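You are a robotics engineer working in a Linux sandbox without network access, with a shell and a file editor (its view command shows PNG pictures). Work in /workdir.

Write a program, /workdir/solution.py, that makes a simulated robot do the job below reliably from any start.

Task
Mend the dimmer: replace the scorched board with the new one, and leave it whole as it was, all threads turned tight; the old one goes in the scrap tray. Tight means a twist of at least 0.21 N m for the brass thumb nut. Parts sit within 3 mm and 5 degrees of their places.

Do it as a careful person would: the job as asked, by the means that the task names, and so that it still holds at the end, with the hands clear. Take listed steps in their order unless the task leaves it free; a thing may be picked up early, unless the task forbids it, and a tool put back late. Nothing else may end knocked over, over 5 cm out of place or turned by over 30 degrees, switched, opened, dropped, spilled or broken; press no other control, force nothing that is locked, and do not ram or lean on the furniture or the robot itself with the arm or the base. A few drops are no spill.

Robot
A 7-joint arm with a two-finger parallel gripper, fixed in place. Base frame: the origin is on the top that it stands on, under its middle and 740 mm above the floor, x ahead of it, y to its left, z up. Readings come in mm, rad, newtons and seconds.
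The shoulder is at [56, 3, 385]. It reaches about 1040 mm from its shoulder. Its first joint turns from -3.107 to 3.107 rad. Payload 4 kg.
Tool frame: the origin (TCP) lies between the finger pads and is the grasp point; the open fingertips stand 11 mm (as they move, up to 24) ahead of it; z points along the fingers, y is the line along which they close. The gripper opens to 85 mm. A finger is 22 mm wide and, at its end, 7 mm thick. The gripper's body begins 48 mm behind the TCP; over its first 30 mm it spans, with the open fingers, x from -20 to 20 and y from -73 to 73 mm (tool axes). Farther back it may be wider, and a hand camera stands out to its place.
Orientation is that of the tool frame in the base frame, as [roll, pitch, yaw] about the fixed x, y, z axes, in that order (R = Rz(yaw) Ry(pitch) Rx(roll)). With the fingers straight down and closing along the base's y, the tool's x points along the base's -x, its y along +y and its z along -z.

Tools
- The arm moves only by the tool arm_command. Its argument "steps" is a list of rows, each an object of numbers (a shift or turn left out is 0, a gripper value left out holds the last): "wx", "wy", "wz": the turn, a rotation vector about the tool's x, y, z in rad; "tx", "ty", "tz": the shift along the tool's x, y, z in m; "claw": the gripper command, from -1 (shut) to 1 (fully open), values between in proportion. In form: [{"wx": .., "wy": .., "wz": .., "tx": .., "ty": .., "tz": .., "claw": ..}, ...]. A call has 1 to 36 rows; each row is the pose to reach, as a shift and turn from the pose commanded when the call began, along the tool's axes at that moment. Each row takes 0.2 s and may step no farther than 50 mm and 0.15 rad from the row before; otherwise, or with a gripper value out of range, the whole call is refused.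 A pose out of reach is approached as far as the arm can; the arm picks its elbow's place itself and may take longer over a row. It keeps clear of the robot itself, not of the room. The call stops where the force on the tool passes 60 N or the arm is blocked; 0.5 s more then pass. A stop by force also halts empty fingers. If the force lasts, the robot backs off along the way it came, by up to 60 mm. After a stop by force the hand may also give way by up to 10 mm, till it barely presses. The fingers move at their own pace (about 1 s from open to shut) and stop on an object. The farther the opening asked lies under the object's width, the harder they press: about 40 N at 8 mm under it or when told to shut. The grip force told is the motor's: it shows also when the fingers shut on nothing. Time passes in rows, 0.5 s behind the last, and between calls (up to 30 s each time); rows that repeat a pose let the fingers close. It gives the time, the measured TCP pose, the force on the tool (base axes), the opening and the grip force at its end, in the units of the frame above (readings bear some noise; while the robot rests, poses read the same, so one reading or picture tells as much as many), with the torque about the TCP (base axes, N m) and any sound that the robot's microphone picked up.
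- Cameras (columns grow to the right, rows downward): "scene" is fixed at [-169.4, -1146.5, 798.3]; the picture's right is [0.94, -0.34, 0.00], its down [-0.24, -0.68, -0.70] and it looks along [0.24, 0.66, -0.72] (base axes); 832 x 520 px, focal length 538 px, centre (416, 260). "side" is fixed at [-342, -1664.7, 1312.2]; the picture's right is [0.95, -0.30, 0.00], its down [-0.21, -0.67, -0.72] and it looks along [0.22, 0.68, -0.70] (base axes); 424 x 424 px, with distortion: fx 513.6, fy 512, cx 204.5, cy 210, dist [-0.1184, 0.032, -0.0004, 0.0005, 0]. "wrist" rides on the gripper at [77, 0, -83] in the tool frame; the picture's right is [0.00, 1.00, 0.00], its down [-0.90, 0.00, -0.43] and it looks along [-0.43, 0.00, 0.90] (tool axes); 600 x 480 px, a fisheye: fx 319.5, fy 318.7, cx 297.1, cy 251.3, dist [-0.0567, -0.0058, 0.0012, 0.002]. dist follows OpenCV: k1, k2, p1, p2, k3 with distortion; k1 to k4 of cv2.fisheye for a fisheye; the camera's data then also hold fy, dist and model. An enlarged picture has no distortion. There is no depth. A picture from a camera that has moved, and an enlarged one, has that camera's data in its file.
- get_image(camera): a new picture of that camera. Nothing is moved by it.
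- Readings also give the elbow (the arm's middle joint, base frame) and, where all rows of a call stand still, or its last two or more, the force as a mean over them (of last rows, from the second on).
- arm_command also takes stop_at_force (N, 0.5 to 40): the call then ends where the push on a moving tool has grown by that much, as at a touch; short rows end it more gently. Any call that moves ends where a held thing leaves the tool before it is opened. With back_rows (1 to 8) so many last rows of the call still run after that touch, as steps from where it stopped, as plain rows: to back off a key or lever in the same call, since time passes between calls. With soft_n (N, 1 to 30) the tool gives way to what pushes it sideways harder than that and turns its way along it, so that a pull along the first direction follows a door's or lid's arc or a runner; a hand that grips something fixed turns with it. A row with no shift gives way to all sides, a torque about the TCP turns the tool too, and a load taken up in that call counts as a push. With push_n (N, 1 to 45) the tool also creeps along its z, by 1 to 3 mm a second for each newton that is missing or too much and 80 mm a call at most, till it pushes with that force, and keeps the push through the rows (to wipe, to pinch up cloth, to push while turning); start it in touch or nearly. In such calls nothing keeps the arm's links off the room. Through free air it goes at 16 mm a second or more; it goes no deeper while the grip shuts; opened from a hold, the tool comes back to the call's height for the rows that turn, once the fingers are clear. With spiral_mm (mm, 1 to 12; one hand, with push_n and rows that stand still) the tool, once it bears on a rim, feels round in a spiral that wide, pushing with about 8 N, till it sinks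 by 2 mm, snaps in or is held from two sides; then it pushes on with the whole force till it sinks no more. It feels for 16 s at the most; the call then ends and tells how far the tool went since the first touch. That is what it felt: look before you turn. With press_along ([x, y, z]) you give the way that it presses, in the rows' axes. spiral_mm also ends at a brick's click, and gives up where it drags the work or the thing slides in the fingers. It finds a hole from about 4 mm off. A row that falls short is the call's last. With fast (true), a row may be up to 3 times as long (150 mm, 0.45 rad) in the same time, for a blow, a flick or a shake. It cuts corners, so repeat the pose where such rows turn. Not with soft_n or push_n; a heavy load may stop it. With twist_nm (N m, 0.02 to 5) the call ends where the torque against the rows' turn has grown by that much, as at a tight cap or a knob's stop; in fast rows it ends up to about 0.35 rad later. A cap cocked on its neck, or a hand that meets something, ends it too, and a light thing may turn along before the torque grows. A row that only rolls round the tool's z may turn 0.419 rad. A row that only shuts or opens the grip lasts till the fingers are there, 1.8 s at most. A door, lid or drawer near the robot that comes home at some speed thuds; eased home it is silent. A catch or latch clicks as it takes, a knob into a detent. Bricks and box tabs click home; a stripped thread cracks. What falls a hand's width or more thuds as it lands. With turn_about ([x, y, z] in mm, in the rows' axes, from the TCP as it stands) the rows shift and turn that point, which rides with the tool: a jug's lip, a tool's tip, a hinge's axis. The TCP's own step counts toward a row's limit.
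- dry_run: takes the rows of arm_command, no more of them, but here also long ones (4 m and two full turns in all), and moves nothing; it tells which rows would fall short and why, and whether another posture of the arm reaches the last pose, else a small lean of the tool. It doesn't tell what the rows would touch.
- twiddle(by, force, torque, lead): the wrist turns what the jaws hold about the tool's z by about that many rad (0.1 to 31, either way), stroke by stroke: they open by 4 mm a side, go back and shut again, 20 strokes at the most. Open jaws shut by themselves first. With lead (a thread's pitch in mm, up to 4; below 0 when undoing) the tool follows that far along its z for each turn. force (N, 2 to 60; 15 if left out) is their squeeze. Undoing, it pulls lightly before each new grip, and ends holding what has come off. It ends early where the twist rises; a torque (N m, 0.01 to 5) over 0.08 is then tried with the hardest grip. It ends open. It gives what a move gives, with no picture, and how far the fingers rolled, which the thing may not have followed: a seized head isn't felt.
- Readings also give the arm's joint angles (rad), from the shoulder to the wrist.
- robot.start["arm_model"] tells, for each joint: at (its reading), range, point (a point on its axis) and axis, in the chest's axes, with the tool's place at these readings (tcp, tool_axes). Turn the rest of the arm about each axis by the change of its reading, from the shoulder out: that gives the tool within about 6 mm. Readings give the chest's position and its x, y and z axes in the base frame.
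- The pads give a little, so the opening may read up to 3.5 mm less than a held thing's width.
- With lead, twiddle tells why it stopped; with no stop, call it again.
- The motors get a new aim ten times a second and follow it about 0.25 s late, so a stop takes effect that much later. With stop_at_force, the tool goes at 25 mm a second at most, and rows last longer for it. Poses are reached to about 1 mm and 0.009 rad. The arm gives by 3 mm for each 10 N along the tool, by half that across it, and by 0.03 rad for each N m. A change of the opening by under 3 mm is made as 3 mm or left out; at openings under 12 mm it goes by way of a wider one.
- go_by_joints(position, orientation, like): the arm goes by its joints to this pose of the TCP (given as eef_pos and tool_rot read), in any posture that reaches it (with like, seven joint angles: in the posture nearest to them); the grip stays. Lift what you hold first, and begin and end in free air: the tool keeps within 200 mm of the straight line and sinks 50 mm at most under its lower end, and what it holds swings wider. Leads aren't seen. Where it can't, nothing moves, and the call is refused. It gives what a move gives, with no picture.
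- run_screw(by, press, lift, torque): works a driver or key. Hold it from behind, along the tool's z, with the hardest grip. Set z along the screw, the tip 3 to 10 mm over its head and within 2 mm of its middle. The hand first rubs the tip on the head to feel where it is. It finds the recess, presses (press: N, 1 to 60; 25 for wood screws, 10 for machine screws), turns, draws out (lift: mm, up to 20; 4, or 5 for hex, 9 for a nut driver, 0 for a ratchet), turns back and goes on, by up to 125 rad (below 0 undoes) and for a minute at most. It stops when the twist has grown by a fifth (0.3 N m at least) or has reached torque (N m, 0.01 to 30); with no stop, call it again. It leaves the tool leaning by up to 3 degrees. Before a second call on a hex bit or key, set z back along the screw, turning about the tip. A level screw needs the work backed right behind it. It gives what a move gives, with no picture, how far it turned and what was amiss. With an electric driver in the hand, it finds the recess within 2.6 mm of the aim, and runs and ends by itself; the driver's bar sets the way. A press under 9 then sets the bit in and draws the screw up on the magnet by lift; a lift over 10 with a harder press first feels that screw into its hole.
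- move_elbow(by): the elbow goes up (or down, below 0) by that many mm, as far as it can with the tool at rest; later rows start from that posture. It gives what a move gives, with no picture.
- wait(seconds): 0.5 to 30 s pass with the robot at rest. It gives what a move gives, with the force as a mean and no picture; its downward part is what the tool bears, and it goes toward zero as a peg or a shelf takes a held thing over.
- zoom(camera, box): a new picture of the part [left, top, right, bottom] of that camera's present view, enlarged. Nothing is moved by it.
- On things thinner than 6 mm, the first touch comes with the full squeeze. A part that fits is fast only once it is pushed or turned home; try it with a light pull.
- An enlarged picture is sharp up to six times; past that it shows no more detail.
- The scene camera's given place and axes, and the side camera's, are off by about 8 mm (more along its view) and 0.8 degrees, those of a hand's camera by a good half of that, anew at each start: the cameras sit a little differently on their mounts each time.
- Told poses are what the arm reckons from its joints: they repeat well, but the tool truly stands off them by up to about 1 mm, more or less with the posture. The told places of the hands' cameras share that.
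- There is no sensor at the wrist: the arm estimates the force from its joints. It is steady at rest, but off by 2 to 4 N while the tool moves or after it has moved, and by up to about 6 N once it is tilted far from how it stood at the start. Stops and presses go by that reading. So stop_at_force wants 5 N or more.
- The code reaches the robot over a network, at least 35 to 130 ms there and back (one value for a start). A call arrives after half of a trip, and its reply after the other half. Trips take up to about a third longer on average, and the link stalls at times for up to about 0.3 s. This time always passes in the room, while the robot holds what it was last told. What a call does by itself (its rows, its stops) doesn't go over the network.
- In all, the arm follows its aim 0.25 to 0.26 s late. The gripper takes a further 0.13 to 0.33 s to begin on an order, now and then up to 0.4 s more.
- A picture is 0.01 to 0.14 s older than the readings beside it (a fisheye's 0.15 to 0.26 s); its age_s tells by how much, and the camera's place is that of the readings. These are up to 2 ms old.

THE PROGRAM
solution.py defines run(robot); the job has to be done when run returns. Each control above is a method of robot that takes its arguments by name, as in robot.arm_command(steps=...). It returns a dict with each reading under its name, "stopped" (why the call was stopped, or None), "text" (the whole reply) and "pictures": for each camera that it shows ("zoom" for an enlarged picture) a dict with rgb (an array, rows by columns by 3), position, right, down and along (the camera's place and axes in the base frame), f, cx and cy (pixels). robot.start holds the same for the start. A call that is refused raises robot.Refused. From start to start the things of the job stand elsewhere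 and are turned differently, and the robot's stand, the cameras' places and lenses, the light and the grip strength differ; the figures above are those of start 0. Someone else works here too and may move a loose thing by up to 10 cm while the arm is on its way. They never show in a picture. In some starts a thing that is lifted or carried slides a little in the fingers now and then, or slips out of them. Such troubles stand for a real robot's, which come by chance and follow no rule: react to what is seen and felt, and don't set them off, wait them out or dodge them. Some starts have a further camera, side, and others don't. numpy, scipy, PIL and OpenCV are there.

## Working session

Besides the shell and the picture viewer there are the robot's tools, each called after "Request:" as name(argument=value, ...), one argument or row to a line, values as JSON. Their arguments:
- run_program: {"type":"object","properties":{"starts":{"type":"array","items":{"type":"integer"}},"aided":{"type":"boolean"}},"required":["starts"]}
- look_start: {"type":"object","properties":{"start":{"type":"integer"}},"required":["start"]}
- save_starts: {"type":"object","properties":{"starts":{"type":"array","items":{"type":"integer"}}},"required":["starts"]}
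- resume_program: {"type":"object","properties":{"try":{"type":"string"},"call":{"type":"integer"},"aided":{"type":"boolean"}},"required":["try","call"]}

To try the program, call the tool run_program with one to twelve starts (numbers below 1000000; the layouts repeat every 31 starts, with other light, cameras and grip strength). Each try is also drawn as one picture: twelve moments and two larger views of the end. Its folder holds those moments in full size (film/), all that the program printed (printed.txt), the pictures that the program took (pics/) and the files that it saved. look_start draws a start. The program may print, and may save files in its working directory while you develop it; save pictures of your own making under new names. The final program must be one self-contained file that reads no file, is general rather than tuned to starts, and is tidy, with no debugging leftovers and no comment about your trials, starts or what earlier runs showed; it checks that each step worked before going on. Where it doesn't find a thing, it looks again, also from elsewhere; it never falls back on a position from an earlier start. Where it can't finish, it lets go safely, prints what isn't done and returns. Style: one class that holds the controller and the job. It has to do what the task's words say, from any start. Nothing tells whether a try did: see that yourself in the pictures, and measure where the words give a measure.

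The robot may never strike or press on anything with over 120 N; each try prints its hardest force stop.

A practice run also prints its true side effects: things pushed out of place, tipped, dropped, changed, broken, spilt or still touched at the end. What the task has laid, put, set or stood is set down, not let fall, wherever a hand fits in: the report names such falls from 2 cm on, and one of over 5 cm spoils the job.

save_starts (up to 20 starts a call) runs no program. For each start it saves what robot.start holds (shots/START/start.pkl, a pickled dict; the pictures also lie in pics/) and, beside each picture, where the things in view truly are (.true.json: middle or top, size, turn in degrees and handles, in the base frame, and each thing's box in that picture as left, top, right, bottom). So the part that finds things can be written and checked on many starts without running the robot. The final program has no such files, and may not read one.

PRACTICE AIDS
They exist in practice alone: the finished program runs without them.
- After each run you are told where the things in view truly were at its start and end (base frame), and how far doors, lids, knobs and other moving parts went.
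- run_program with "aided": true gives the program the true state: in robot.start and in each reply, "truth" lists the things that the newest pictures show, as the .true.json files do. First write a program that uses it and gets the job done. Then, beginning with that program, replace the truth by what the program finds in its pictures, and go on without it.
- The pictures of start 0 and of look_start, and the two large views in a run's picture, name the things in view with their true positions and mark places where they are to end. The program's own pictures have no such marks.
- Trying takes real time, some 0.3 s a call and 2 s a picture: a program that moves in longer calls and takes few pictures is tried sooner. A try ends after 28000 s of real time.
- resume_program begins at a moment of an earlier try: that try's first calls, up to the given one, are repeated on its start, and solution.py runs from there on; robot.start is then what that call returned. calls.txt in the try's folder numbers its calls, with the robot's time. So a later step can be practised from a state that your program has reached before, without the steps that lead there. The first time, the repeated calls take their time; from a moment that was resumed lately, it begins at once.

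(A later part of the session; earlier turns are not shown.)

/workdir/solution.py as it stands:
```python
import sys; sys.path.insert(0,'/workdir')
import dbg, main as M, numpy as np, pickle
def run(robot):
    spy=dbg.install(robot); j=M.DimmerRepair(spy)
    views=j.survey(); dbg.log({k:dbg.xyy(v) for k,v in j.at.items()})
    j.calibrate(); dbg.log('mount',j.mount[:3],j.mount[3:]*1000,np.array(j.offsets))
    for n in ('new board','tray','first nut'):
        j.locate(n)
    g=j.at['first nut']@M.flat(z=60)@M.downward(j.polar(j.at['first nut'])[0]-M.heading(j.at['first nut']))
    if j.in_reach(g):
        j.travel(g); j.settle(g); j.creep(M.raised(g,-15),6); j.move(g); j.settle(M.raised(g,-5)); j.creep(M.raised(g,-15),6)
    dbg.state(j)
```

View /workdir/v/a.png

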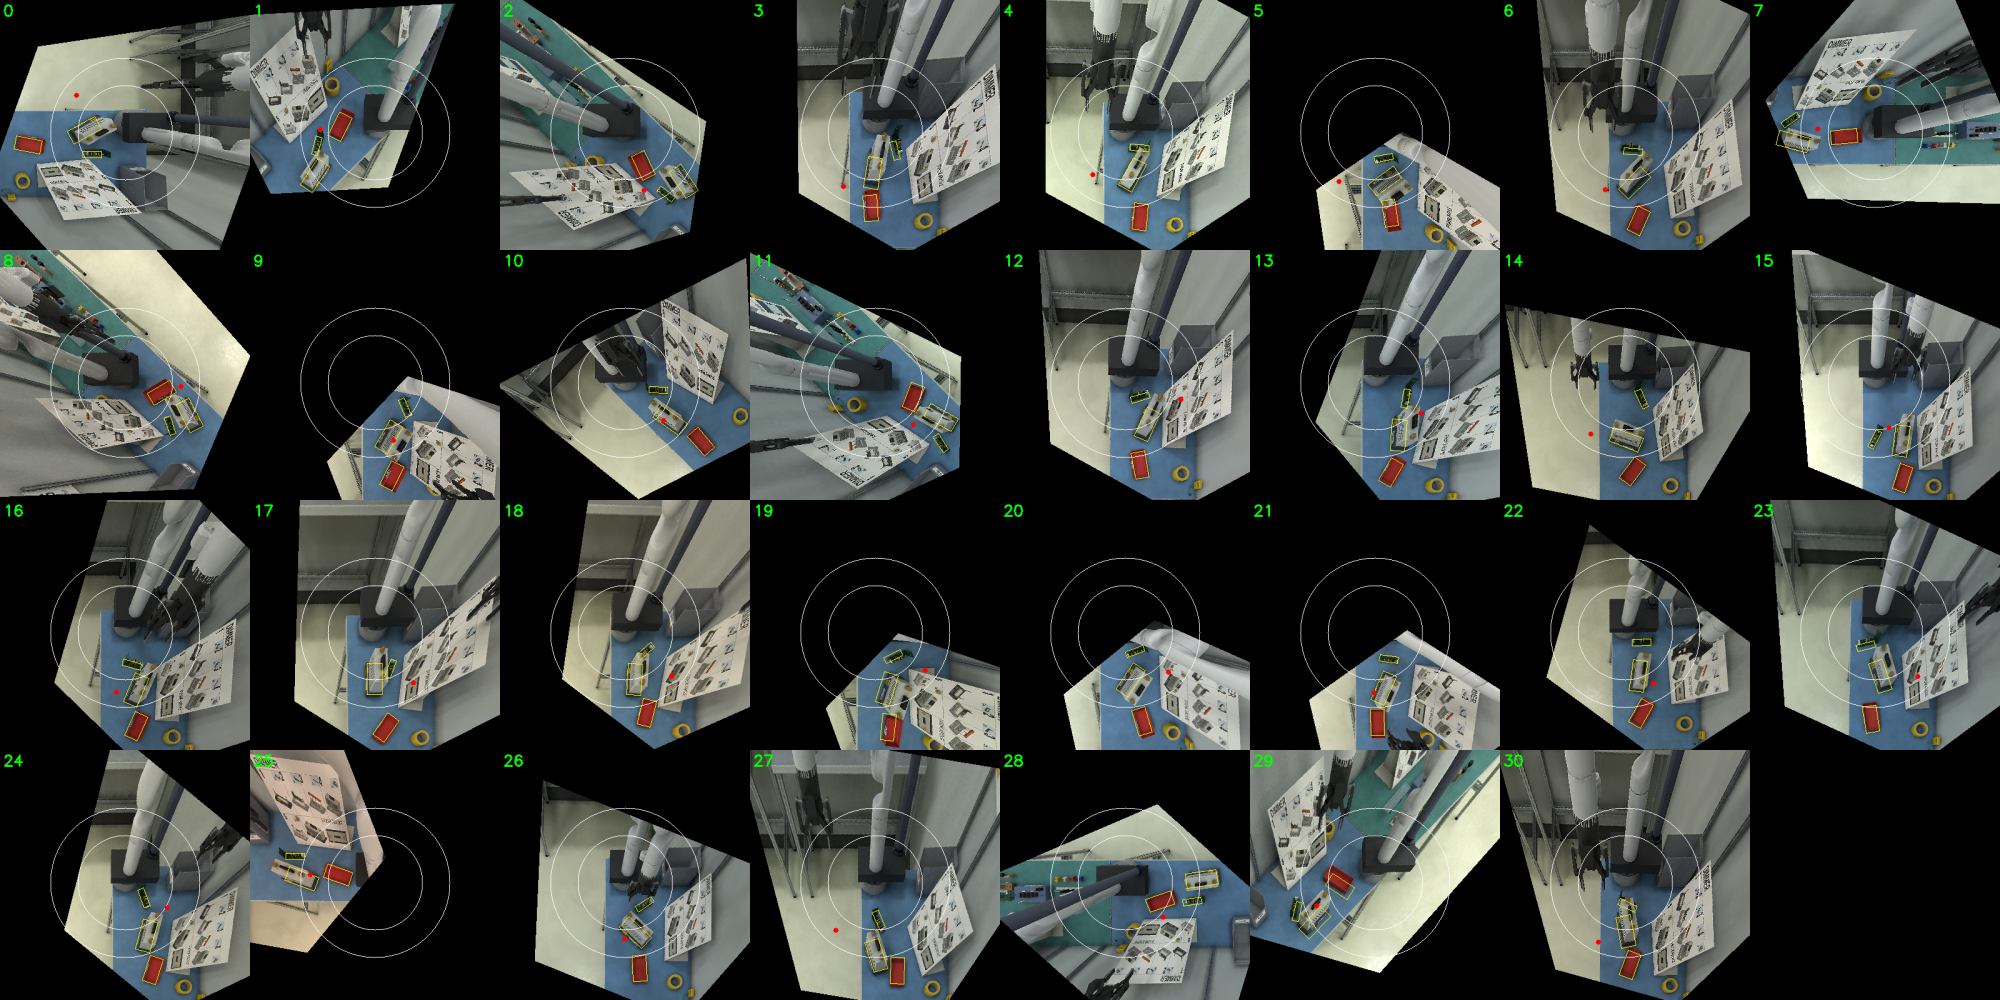

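```bash
cd /workdir; cat runs/014_start4/solution.py | cut -c1-220; ls runs/014_start4 | head -30; tail -42 runs/014_start4/log.txt | cut -c1-260
```

```text
import sys,os; sys.path.insert(0,'/workdir')
from lib import *
import builtins
def run(robot):
    log=open('log.txt','w'); P=builtins.print
    builtins.print=lambda *x,**k:P(*x,file=log,flush=True)
    try: body(robot)
    finally: builtins.print=P
def body(robot):
    a=Arm(robot); mode=os.getcwd().split('start')[-1]
    nuts=a.things('brass thumb nut'); c=np.array(min(nuts,key=lambda t:abs(np.hypot(t['centre'][0]-60,t['centre'][1])-450))['centre'],float)
    az=np.arctan2(c[1],c[0]-60); y0=near(a,'brass thumb nut',c)['yaw']
    def st(n):
        T=[robot.wait(seconds=0.5)['torque'] for i in range(14)]
        a.pic(n); print('   NUT',near(a,'brass thumb nut',c)['yaw']-y0,near(a,'brass thumb nut',c)['foot_top_z'],'tool',round(np.degrees(a.yaw-az),1),[t['yaw'] for t in a.things('dimmer chassis')],np.round(np.mean(T,0),3
    a.go([c[0],c[1],350],az); a.go([c[0],c[1],160],az,gap=42)
    a.go([c[0],c[1],121.5],hold=1); st('p')
    rows(a,[dict(claw=-1)]*3); st('g')
    rows(a,[dict(wz=-0.3)]*2); st('x')
    for k in [.1,.1,.07,.07,.07,.07,.07,.07,.07,.07,.07,.1,.1,.2,.4,.4]:
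        rows(a,[dict(wz=k)]); st('x')
    a.go(None,gap=40); st('o')
    a.go(a.cp+[0,0,60])
calls.txt
film
film.png
g.pkl
log.txt
o.pkl
p.pkl
pics
printed.txt
solution.py
x.pkl
[3] go want [480.  14. 160.] t 6.5 p [480.4, 14.7, 159.9] rot [-3.139, 0.002, 0.032] F [-1.1, 0.2, 2.0] T [-0.07, -0.15, -0.19] gap 42.0 0.1 q [-0.202, 0.649, -0.339, 1.915, 0.34, 0.635, -0.316] stop None []
[3] go want [480.   14.  121.5] t 7.5 p [479.7, 13.6, 121.0] rot [-3.139, 0.0, 0.032] F [-1.9, 0.2, 1.2] T [0.1, -0.16, -0.02] gap 42.0 0.1 q [-0.169, 0.726, -0.286, 1.939, 0.377, 0.529, -0.347] stop None []
   NUT 0.0 [95.0, 111.0] tool -0.1 [-29.0] [ 0.065 -0.172 -0.019] [0.01 0.01 0.01] 0.1 42.0
[12] rows t 23.9 p [479.7, 13.9, 121.2] rot [-3.139, 0.0, 0.032] F [-2.9, 2.8, 0.9] T [-0.07, -0.35, -0.04] gap 30.0 32.9 q [-0.169, 0.724, -0.288, 1.939, 0.377, 0.529, -0.346] stop None ['mean force: [-2.48, 1.64, 0.98]']
   NUT 0.0 [95.0, 111.0] tool -0.1 [-29.0] [-0.064 -0.324 -0.054] [0.01 0.01 0.01] 32.9 30.0
[27] rows t 39.6 p [479.7, 14.0, 121.3] rot [-3.14, 0.0, 0.333] F [-1.3, -0.2, 0.6] T [0.01, -0.18, -0.17] gap 30.0 32.7 q [-0.22, 0.738, -0.363, 1.937, 0.469, 0.55, -0.131] stop None []
   NUT 17.0 [95.0, 111.0] tool 17.2 [-29.0] [-0.017 -0.201 -0.171] [0.01 0.01 0.01] 32.7 30.0
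[42] rows t 55.0 p [479.7, 14.0, 121.2] rot [-3.14, 0.0, 0.234] F [-0.4, -0.2, 1.8] T [-0.07, -0.09, 0.0] gap 30.0 32.3 q [-0.202, 0.733, -0.335, 1.937, 0.438, 0.541, -0.201] stop None []
   NUT 11.0 [95.0, 111.0] tool 11.5 [-29.0] [-0.166 -0.202  0.014] [0.01 0.01 0.01] 32.3 30.0
[58] rows t 70.4 p [479.7, 14.0, 121.2] rot [-3.14, 0.0, 0.133] F [-1.7, -1.3, 0.9] T [0.02, -0.12, -0.04] gap 30.0 33.2 q [-0.183, 0.728, -0.307, 1.939, 0.403, 0.534, -0.269] stop None []
   NUT 6.0 [95.0, 111.0] tool 5.7 [-29.0] [-0.024 -0.146 -0.008] [0.01 0.01 0.01] 33.2 30.0
[75] rows t 85.8 p [479.7, 13.9, 121.1] rot [-3.14, 0.0, 0.068] F [-2.0, 0.5, 1.0] T [-0.06, -0.17, 0.12] gap 30.0 32.8 q [-0.171, 0.726, -0.29, 1.939, 0.38, 0.529, -0.314] stop None []
   NUT 2.0 [95.0, 111.0] tool 2.0 [-29.0] [-0.079 -0.185  0.113] [0.02 0.01 0.01] 32.8 30.0
[91] rows t 101.3 p [479.7, 13.9, 121.1] rot [-3.14, 0.0, -0.002] F [-2.8, 0.1, -0.8] T [-0.21, -0.47, -0.02] gap 30.0 33.0 q [-0.157, 0.723, -0.271, 1.941, 0.358, 0.525, -0.363] stop None []
   NUT -2.0 [95.0, 111.0] tool -2.0 [-29.0] [-0.216 -0.446 -0.074] [0.02 0.01 0.01] 33.0 30.0
[106] rows t 116.7 p [479.7, 13.9, 121.1] rot [-3.14, 0.0, -0.073] F [-1.3, 1.7, 0.5] T [-0.32, -0.23, 0.02] gap 30.0 33.1 q [-0.145, 0.719, -0.251, 1.941, 0.333, 0.52, -0.41] stop None []
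   NUT -6.0 [95.0, 111.0] tool -6.1 [-29.0] [-0.336 -0.276 -0.034] [0.02 0.01 0.01] 33.1 30.0
[123] rows t 132.2 p [479.7, 13.9, 121.1] rot [-3.14, 0.0, -0.143] F [-1.6, -0.3, 1.3] T [-0.14, -0.14, 0.09] gap 30.0 32.8 q [-0.131, 0.717, -0.232, 1.941, 0.309, 0.517, -0.459] stop None []
   NUT -10.0 [95.0, 111.0] tool -10.1 [-29.0] [ 0.047 -0.217 -0.103] [0.14 0.05 0.11] 32.8 30.0
[142] rows t 148.3 p [479.6, 13.9, 120.8] rot [-3.14, 0.0, -0.216] F [-2.6, -1.6, 1.4] T [0.31, -0.39, -0.2] gap 30.0 32.8 q [-0.117, 0.716, -0.213, 1.943, 0.284, 0.513, -0.508] stop None []
   NUT -14.0 [95.0, 111.0] tool -14.3 [-29.0] [ 0.064 -0.314 -0.131] [0.21 0.07 0.14] 32.8 30.0
[161] rows t 163.8 p [479.7, 13.8, 120.8] rot [-3.14, 0.003, -0.279] F [-3.5, 0.8, 2.0] T [-0.03, -0.23, 0.19] gap 30.0 32.5 q [-0.108, 0.714, -0.197, 1.939, 0.26, 0.515, -0.548] stop None []
   NUT -16.0 [95.0, 111.0] tool -17.9 [-29.0] [-0.039 -0.208 -0.051] [0.21 0.07 0.15] 32.5 30.0
[178] rows t 179.2 p [479.5, 13.9, 120.8] rot [-3.141, 0.003, -0.353] F [-2.9, 1.1, 1.5] T [-0.1, -0.07, 0.08] gap 29.6 32.4 q [-0.094, 0.712, -0.178, 1.939, 0.234, 0.513, -0.599] stop None []
   NUT -16.0 [95.0, 111.0] tool -22.1 [-29.0] [-0.111 -0.069 -0.154] [0.2  0.06 0.15] 32.4 29.6
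[196] rows t 194.6 p [479.5, 13.8, 120.8] rot [-3.14, 0.004, -0.421] F [-2.8, 1.2, 0.6] T [-0.03, -0.32, 0.01] gap 29.6 32.7 q [-0.082, 0.709, -0.159, 1.941, 0.209, 0.508, -0.644] stop None []
   NUT -12.0 [95.0, 111.0] tool -26.0 [-29.0] [-0.036 -0.347 -0.165] [0.2  0.07 0.15] 32.7 29.6
[214] rows t 210.1 p [479.5, 13.8, 121.0] rot [-3.14, 0.004, -0.487] F [-2.6, 1.6, 1.3] T [-0.29, -0.08, 0.19] gap 28.9 32.6 q [-0.072, 0.709, -0.143, 1.941, 0.185, 0.508, -0.686] stop None []
   NUT -15.0 [95.0, 111.0] tool -29.8 [-29.0] [-0.121 -0.049 -0.068] [0.27 0.18 0.16] 32.6 28.9
[233] rows t 225.6 p [479.6, 13.7, 121.1] rot [-3.14, 0.004, -0.585] F [-1.6, -2.8, 1.4] T [0.17, -0.15, 0.25] gap 28.9 32.8 q [-0.054, 0.705, -0.117, 1.943, 0.15, 0.503, -0.752] stop None []
   NUT -19.0 [95.0, 111.0] tool -35.4 [-29.0] [ 0.127 -0.079 -0.016] [0.2  0.14 0.17] 32.8 28.9
[251] rows t 241.0 p [479.5, 13.7, 121.1] rot [-3.14, 0.002, -0.679] F [-1.1, -0.6, 2.9] T [-0.11, 0.0, 0.31] gap 29.2 32.9 q [-0.045, 0.703, -0.105, 1.944, 0.134, 0.501, -0.834] stop None []
   NUT -24.0 [95.0, 111.0] tool -40.8 [-29.0] [-0.011 -0.076  0.038] [0.17 0.18 0.17] 32.9 29.2
[269] rows t 256.5 p [479.6, 13.6, 120.9] rot [-3.14, 0.006, -0.887] F [-2.4, 0.8, 1.7] T [-0.11, -0.17, 0.29] gap 29.6 32.6 q [-0.01, 0.702, -0.052, 1.944, 0.059, 0.499, -0.967] stop None []
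   NUT -26.0 [95.0, 111.0] tool -52.7 [-29.0] [-0.241 -0.084  0.078] [0.14 0.2  0.13] 32.6 29.6
[287] rows t 272.1 p [479.4, 13.8, 121.1] rot [3.138, -0.006, -1.283] F [-2.0, 0.3, 1.1] T [-0.31, -0.08, 0.38] gap 29.2 32.4 q [0.08, 0.696, 0.066, 1.948, -0.079, 0.501, -1.243] stop None []
   NUT -26.0 [95.0, 111.0] tool -75.4 [-29.0] [-0.094 -0.215  0.075] [0.18 0.36 0.1 ] 32.4 29.2
[308] rows t 287.6 p [479.4, 13.6, 121.2] rot [3.138, -0.002, -1.695] F [-4.3, 2.4, 0.8] T [-0.47, -0.34, 0.09] gap 29.2 31.7 q [0.152, 0.7, 0.175, 1.95, -0.229, 0.513, -1.513] stop None []
   NUT -26.0 [95.0, 111.0] tool -99.0 [-29.0] [-0.303 -0.112 -0.215] [0.14 0.33 0.07] 31.7 29.2
[328] go want [480.   14.  121.5] t 304.4 p [479.8, 14.0, 121.0] rot [3.138, 0.0, -1.702] F [-0.4, 0.7, 1.6] T [-0.18, -0.13, -0.09] gap 40.0 0.1 q [0.15, 0.702, 0.175, 1.95, -0.232, 0.515, -1.515] stop None ['mean force: [-1.63, 0.73, 0.17]']
   NUT -26.0 [95.0, 111.0] tool -99.4 [-29.0] [-0.173 -0.129 -0.106] [0.01 0.01 0.01] 0.1 40.0
[336] go want [480.   14.  181.5] t 320.2 p [480.2, 14.0, 181.9] rot [3.14, 0.002, -1.702] F [-0.8, 1.3, 0.0] T [-0.29, -0.12, -0.05] gap 40.0 0.0 q [0.169, 0.572, 0.201, 1.913, -0.176, 0.674, -1.564] stop None []
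```

```bash
cd /workdir; cat runs/012_start4/solution.py | sed -n 9,80p | cut -c1-200; grep -n "def rows" -A8 lib.py | cut -c1-200; grep -i "twid" runs/013_start4/log.txt | head -4 | cut -c1-600
```

```text
def body(robot):
    a=Arm(robot)
    nuts=a.things('brass thumb nut'); c=np.array(min(nuts,key=lambda t:abs(np.hypot(t['centre'][0]-60,t['centre'][1])-450))['centre'],float)
    az=np.arctan2(c[1],c[0]-60)
    def st(n): a.pic(n); print('   NUT',near(a,'brass thumb nut',c))
    a.go([c[0],c[1],350],az); a.go([c[0],c[1],160],az-2.3,gap=42); st('p0')
    a.go([c[0],c[1],121.5],hold=1)
    for k in range(9):
        rows(a,[dict(claw=-1)]+roll_rows(0,-4.6,0,0)+([dict(wz=-4.6,claw=38/42.5-1)]+roll_rows(-4.6,0,-0.9,38) if k<8 else []))
        if k>5: st('u%d'%k)
    a.go(a.cp+[0,0,20],step=5,stop_at_force=6); st('off')
    a.go(None,az); a.go(None,az+2.3); a.go(a.cp+[0.6,0.5,0],hold=2); st('above')
    a.go(a.cp-[0,0,25],step=3,stop_at_force=5); st('touch')
    a.call('wait',seconds=0.5)
    rows(a,roll_rows(0,4.6,0,0),push_n=5,twist_nm=0.15); st('s0'); a.sync()
    a.go(None,gap=38); st('s0b')
    a.go(None,az); a.go(None,az+2.3)
    for k in range(7):
        rows(a,[dict(claw=22/42.5-1)]+[dict(r,tz=0.0009*r['wz']/4.6) for r in roll_rows(0,4.6,0,22)]+[dict(wz=4.6,tz=.0009,claw=38/42.5-1)]+roll_rows(4.6,0,0.9,38),twist_nm=0.15); st('s%d'%(k+1))
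        if a.last['stopped']: break
    r=a.call('twiddle',by=12,force=15,lead=1.25,torque=0.35); print(r['text']); st('t1')
    r=a.call('twiddle',by=3,force=15,lead=1.25,torque=0.35); print(r['text']); st('t2')
    a.go(a.cp+[0,0,60]); st('end')
73:def rows(a,rs,tag='rows',**kw):
74-    r=a.take(a.r.arm_command(steps=rs,**kw)); a.show(tag,r)
75-    l=rs[-1]
76-    if r['stopped']: a.sync()
77-    else:
78-        a.cp=a.cp+a.cR@np.array([l.get(k,0) for k in('tx','ty','tz')])*1000; a.cR=a.cR@Rot.from_rotvec([l.get(k,0) for k in('wx','wy','wz')]).as_matrix()
79-    return r
80-def near(a,name,p):
81-    return min(a.things(name),key=lambda t:np.linalg.norm(np.array(t['centre'][:2])-p[:2]))
[21] twiddle{'by': 3, 'force': 15, 'lead': 1.25, 'torque': 0.22} t 25.2 p [479.4, 13.9, 121.3] rot [-3.138, 0.002, -0.225] F [-1.6, 1.1, 1.9] T [-0.2, -0.21, -0.25] gap 44.9 0.2 q [-0.236, 0.744, -0.386, 1.937, 0.497, 0.555, -0.71] stop the twist at the wrist rose to the torque asked fo ['mean force: [-1.78, 1.1, 1.77]', 'fingers rolled: 1.204', 'strokes: 3', 'stopped: the twist at the wrist rose to the torque asked for']
[42] twiddle{'by': 3, 'force': 15, 'lead': 1.25, 'torque': 0.3} t 43.6 p [479.4, 13.8, 120.9] rot [-3.14, -0.003, -0.133] F [-1.4, 2.3, 1.3] T [-0.36, -0.15, -0.17] gap 43.9 0.1 q [-0.389, 0.81, -0.628, 1.937, 0.782, 0.649, -0.874] stop the twist at the wrist rose to the torque asked fo ['mean force: [-1.4, 2.14, 1.47]', 'fingers rolled: 1.204', 'strokes: 3', 'stopped: the twist at the wrist rose to the torque asked for']
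[60] twiddle{'by': 3, 'force': 15, 'lead': 1.25, 'torque': 0.3} t 61.5 p [479.3, 13.6, 121.8] rot [3.138, 0.0, 1.046] F [-1.3, 1.2, 0.9] T [-0.25, -0.08, -0.28] gap 43.9 0.2 q [-0.63, 1.066, -1.112, 1.927, 1.189, 1.011, -0.021] stop the twist at the wrist rose to the torque asked fo ['mean force: [-1.52, 1.31, 0.96]', 'fingers rolled: 0.559', 'strokes: 2', 'stopped: the twist at the wrist rose to the torque asked for']
[95] twiddle{'by': 3, 'force': 15, 'lead': 1.25, 'torque': 0.4} t 95.4 p [479.9, 14.0, 120.0] rot [3.14, -0.004, -1.991] F [-1.3, -0.6, 0.5] T [0.11, -0.2, 0.01] gap 43.6 0.0 q [0.129, 0.702, 0.141, 1.95, -0.185, 0.506, -1.852] stop None ['mean force: [-1.59, -0.71, -0.33]', 'fingers rolled: 3.002', 'strokes: 5']
```

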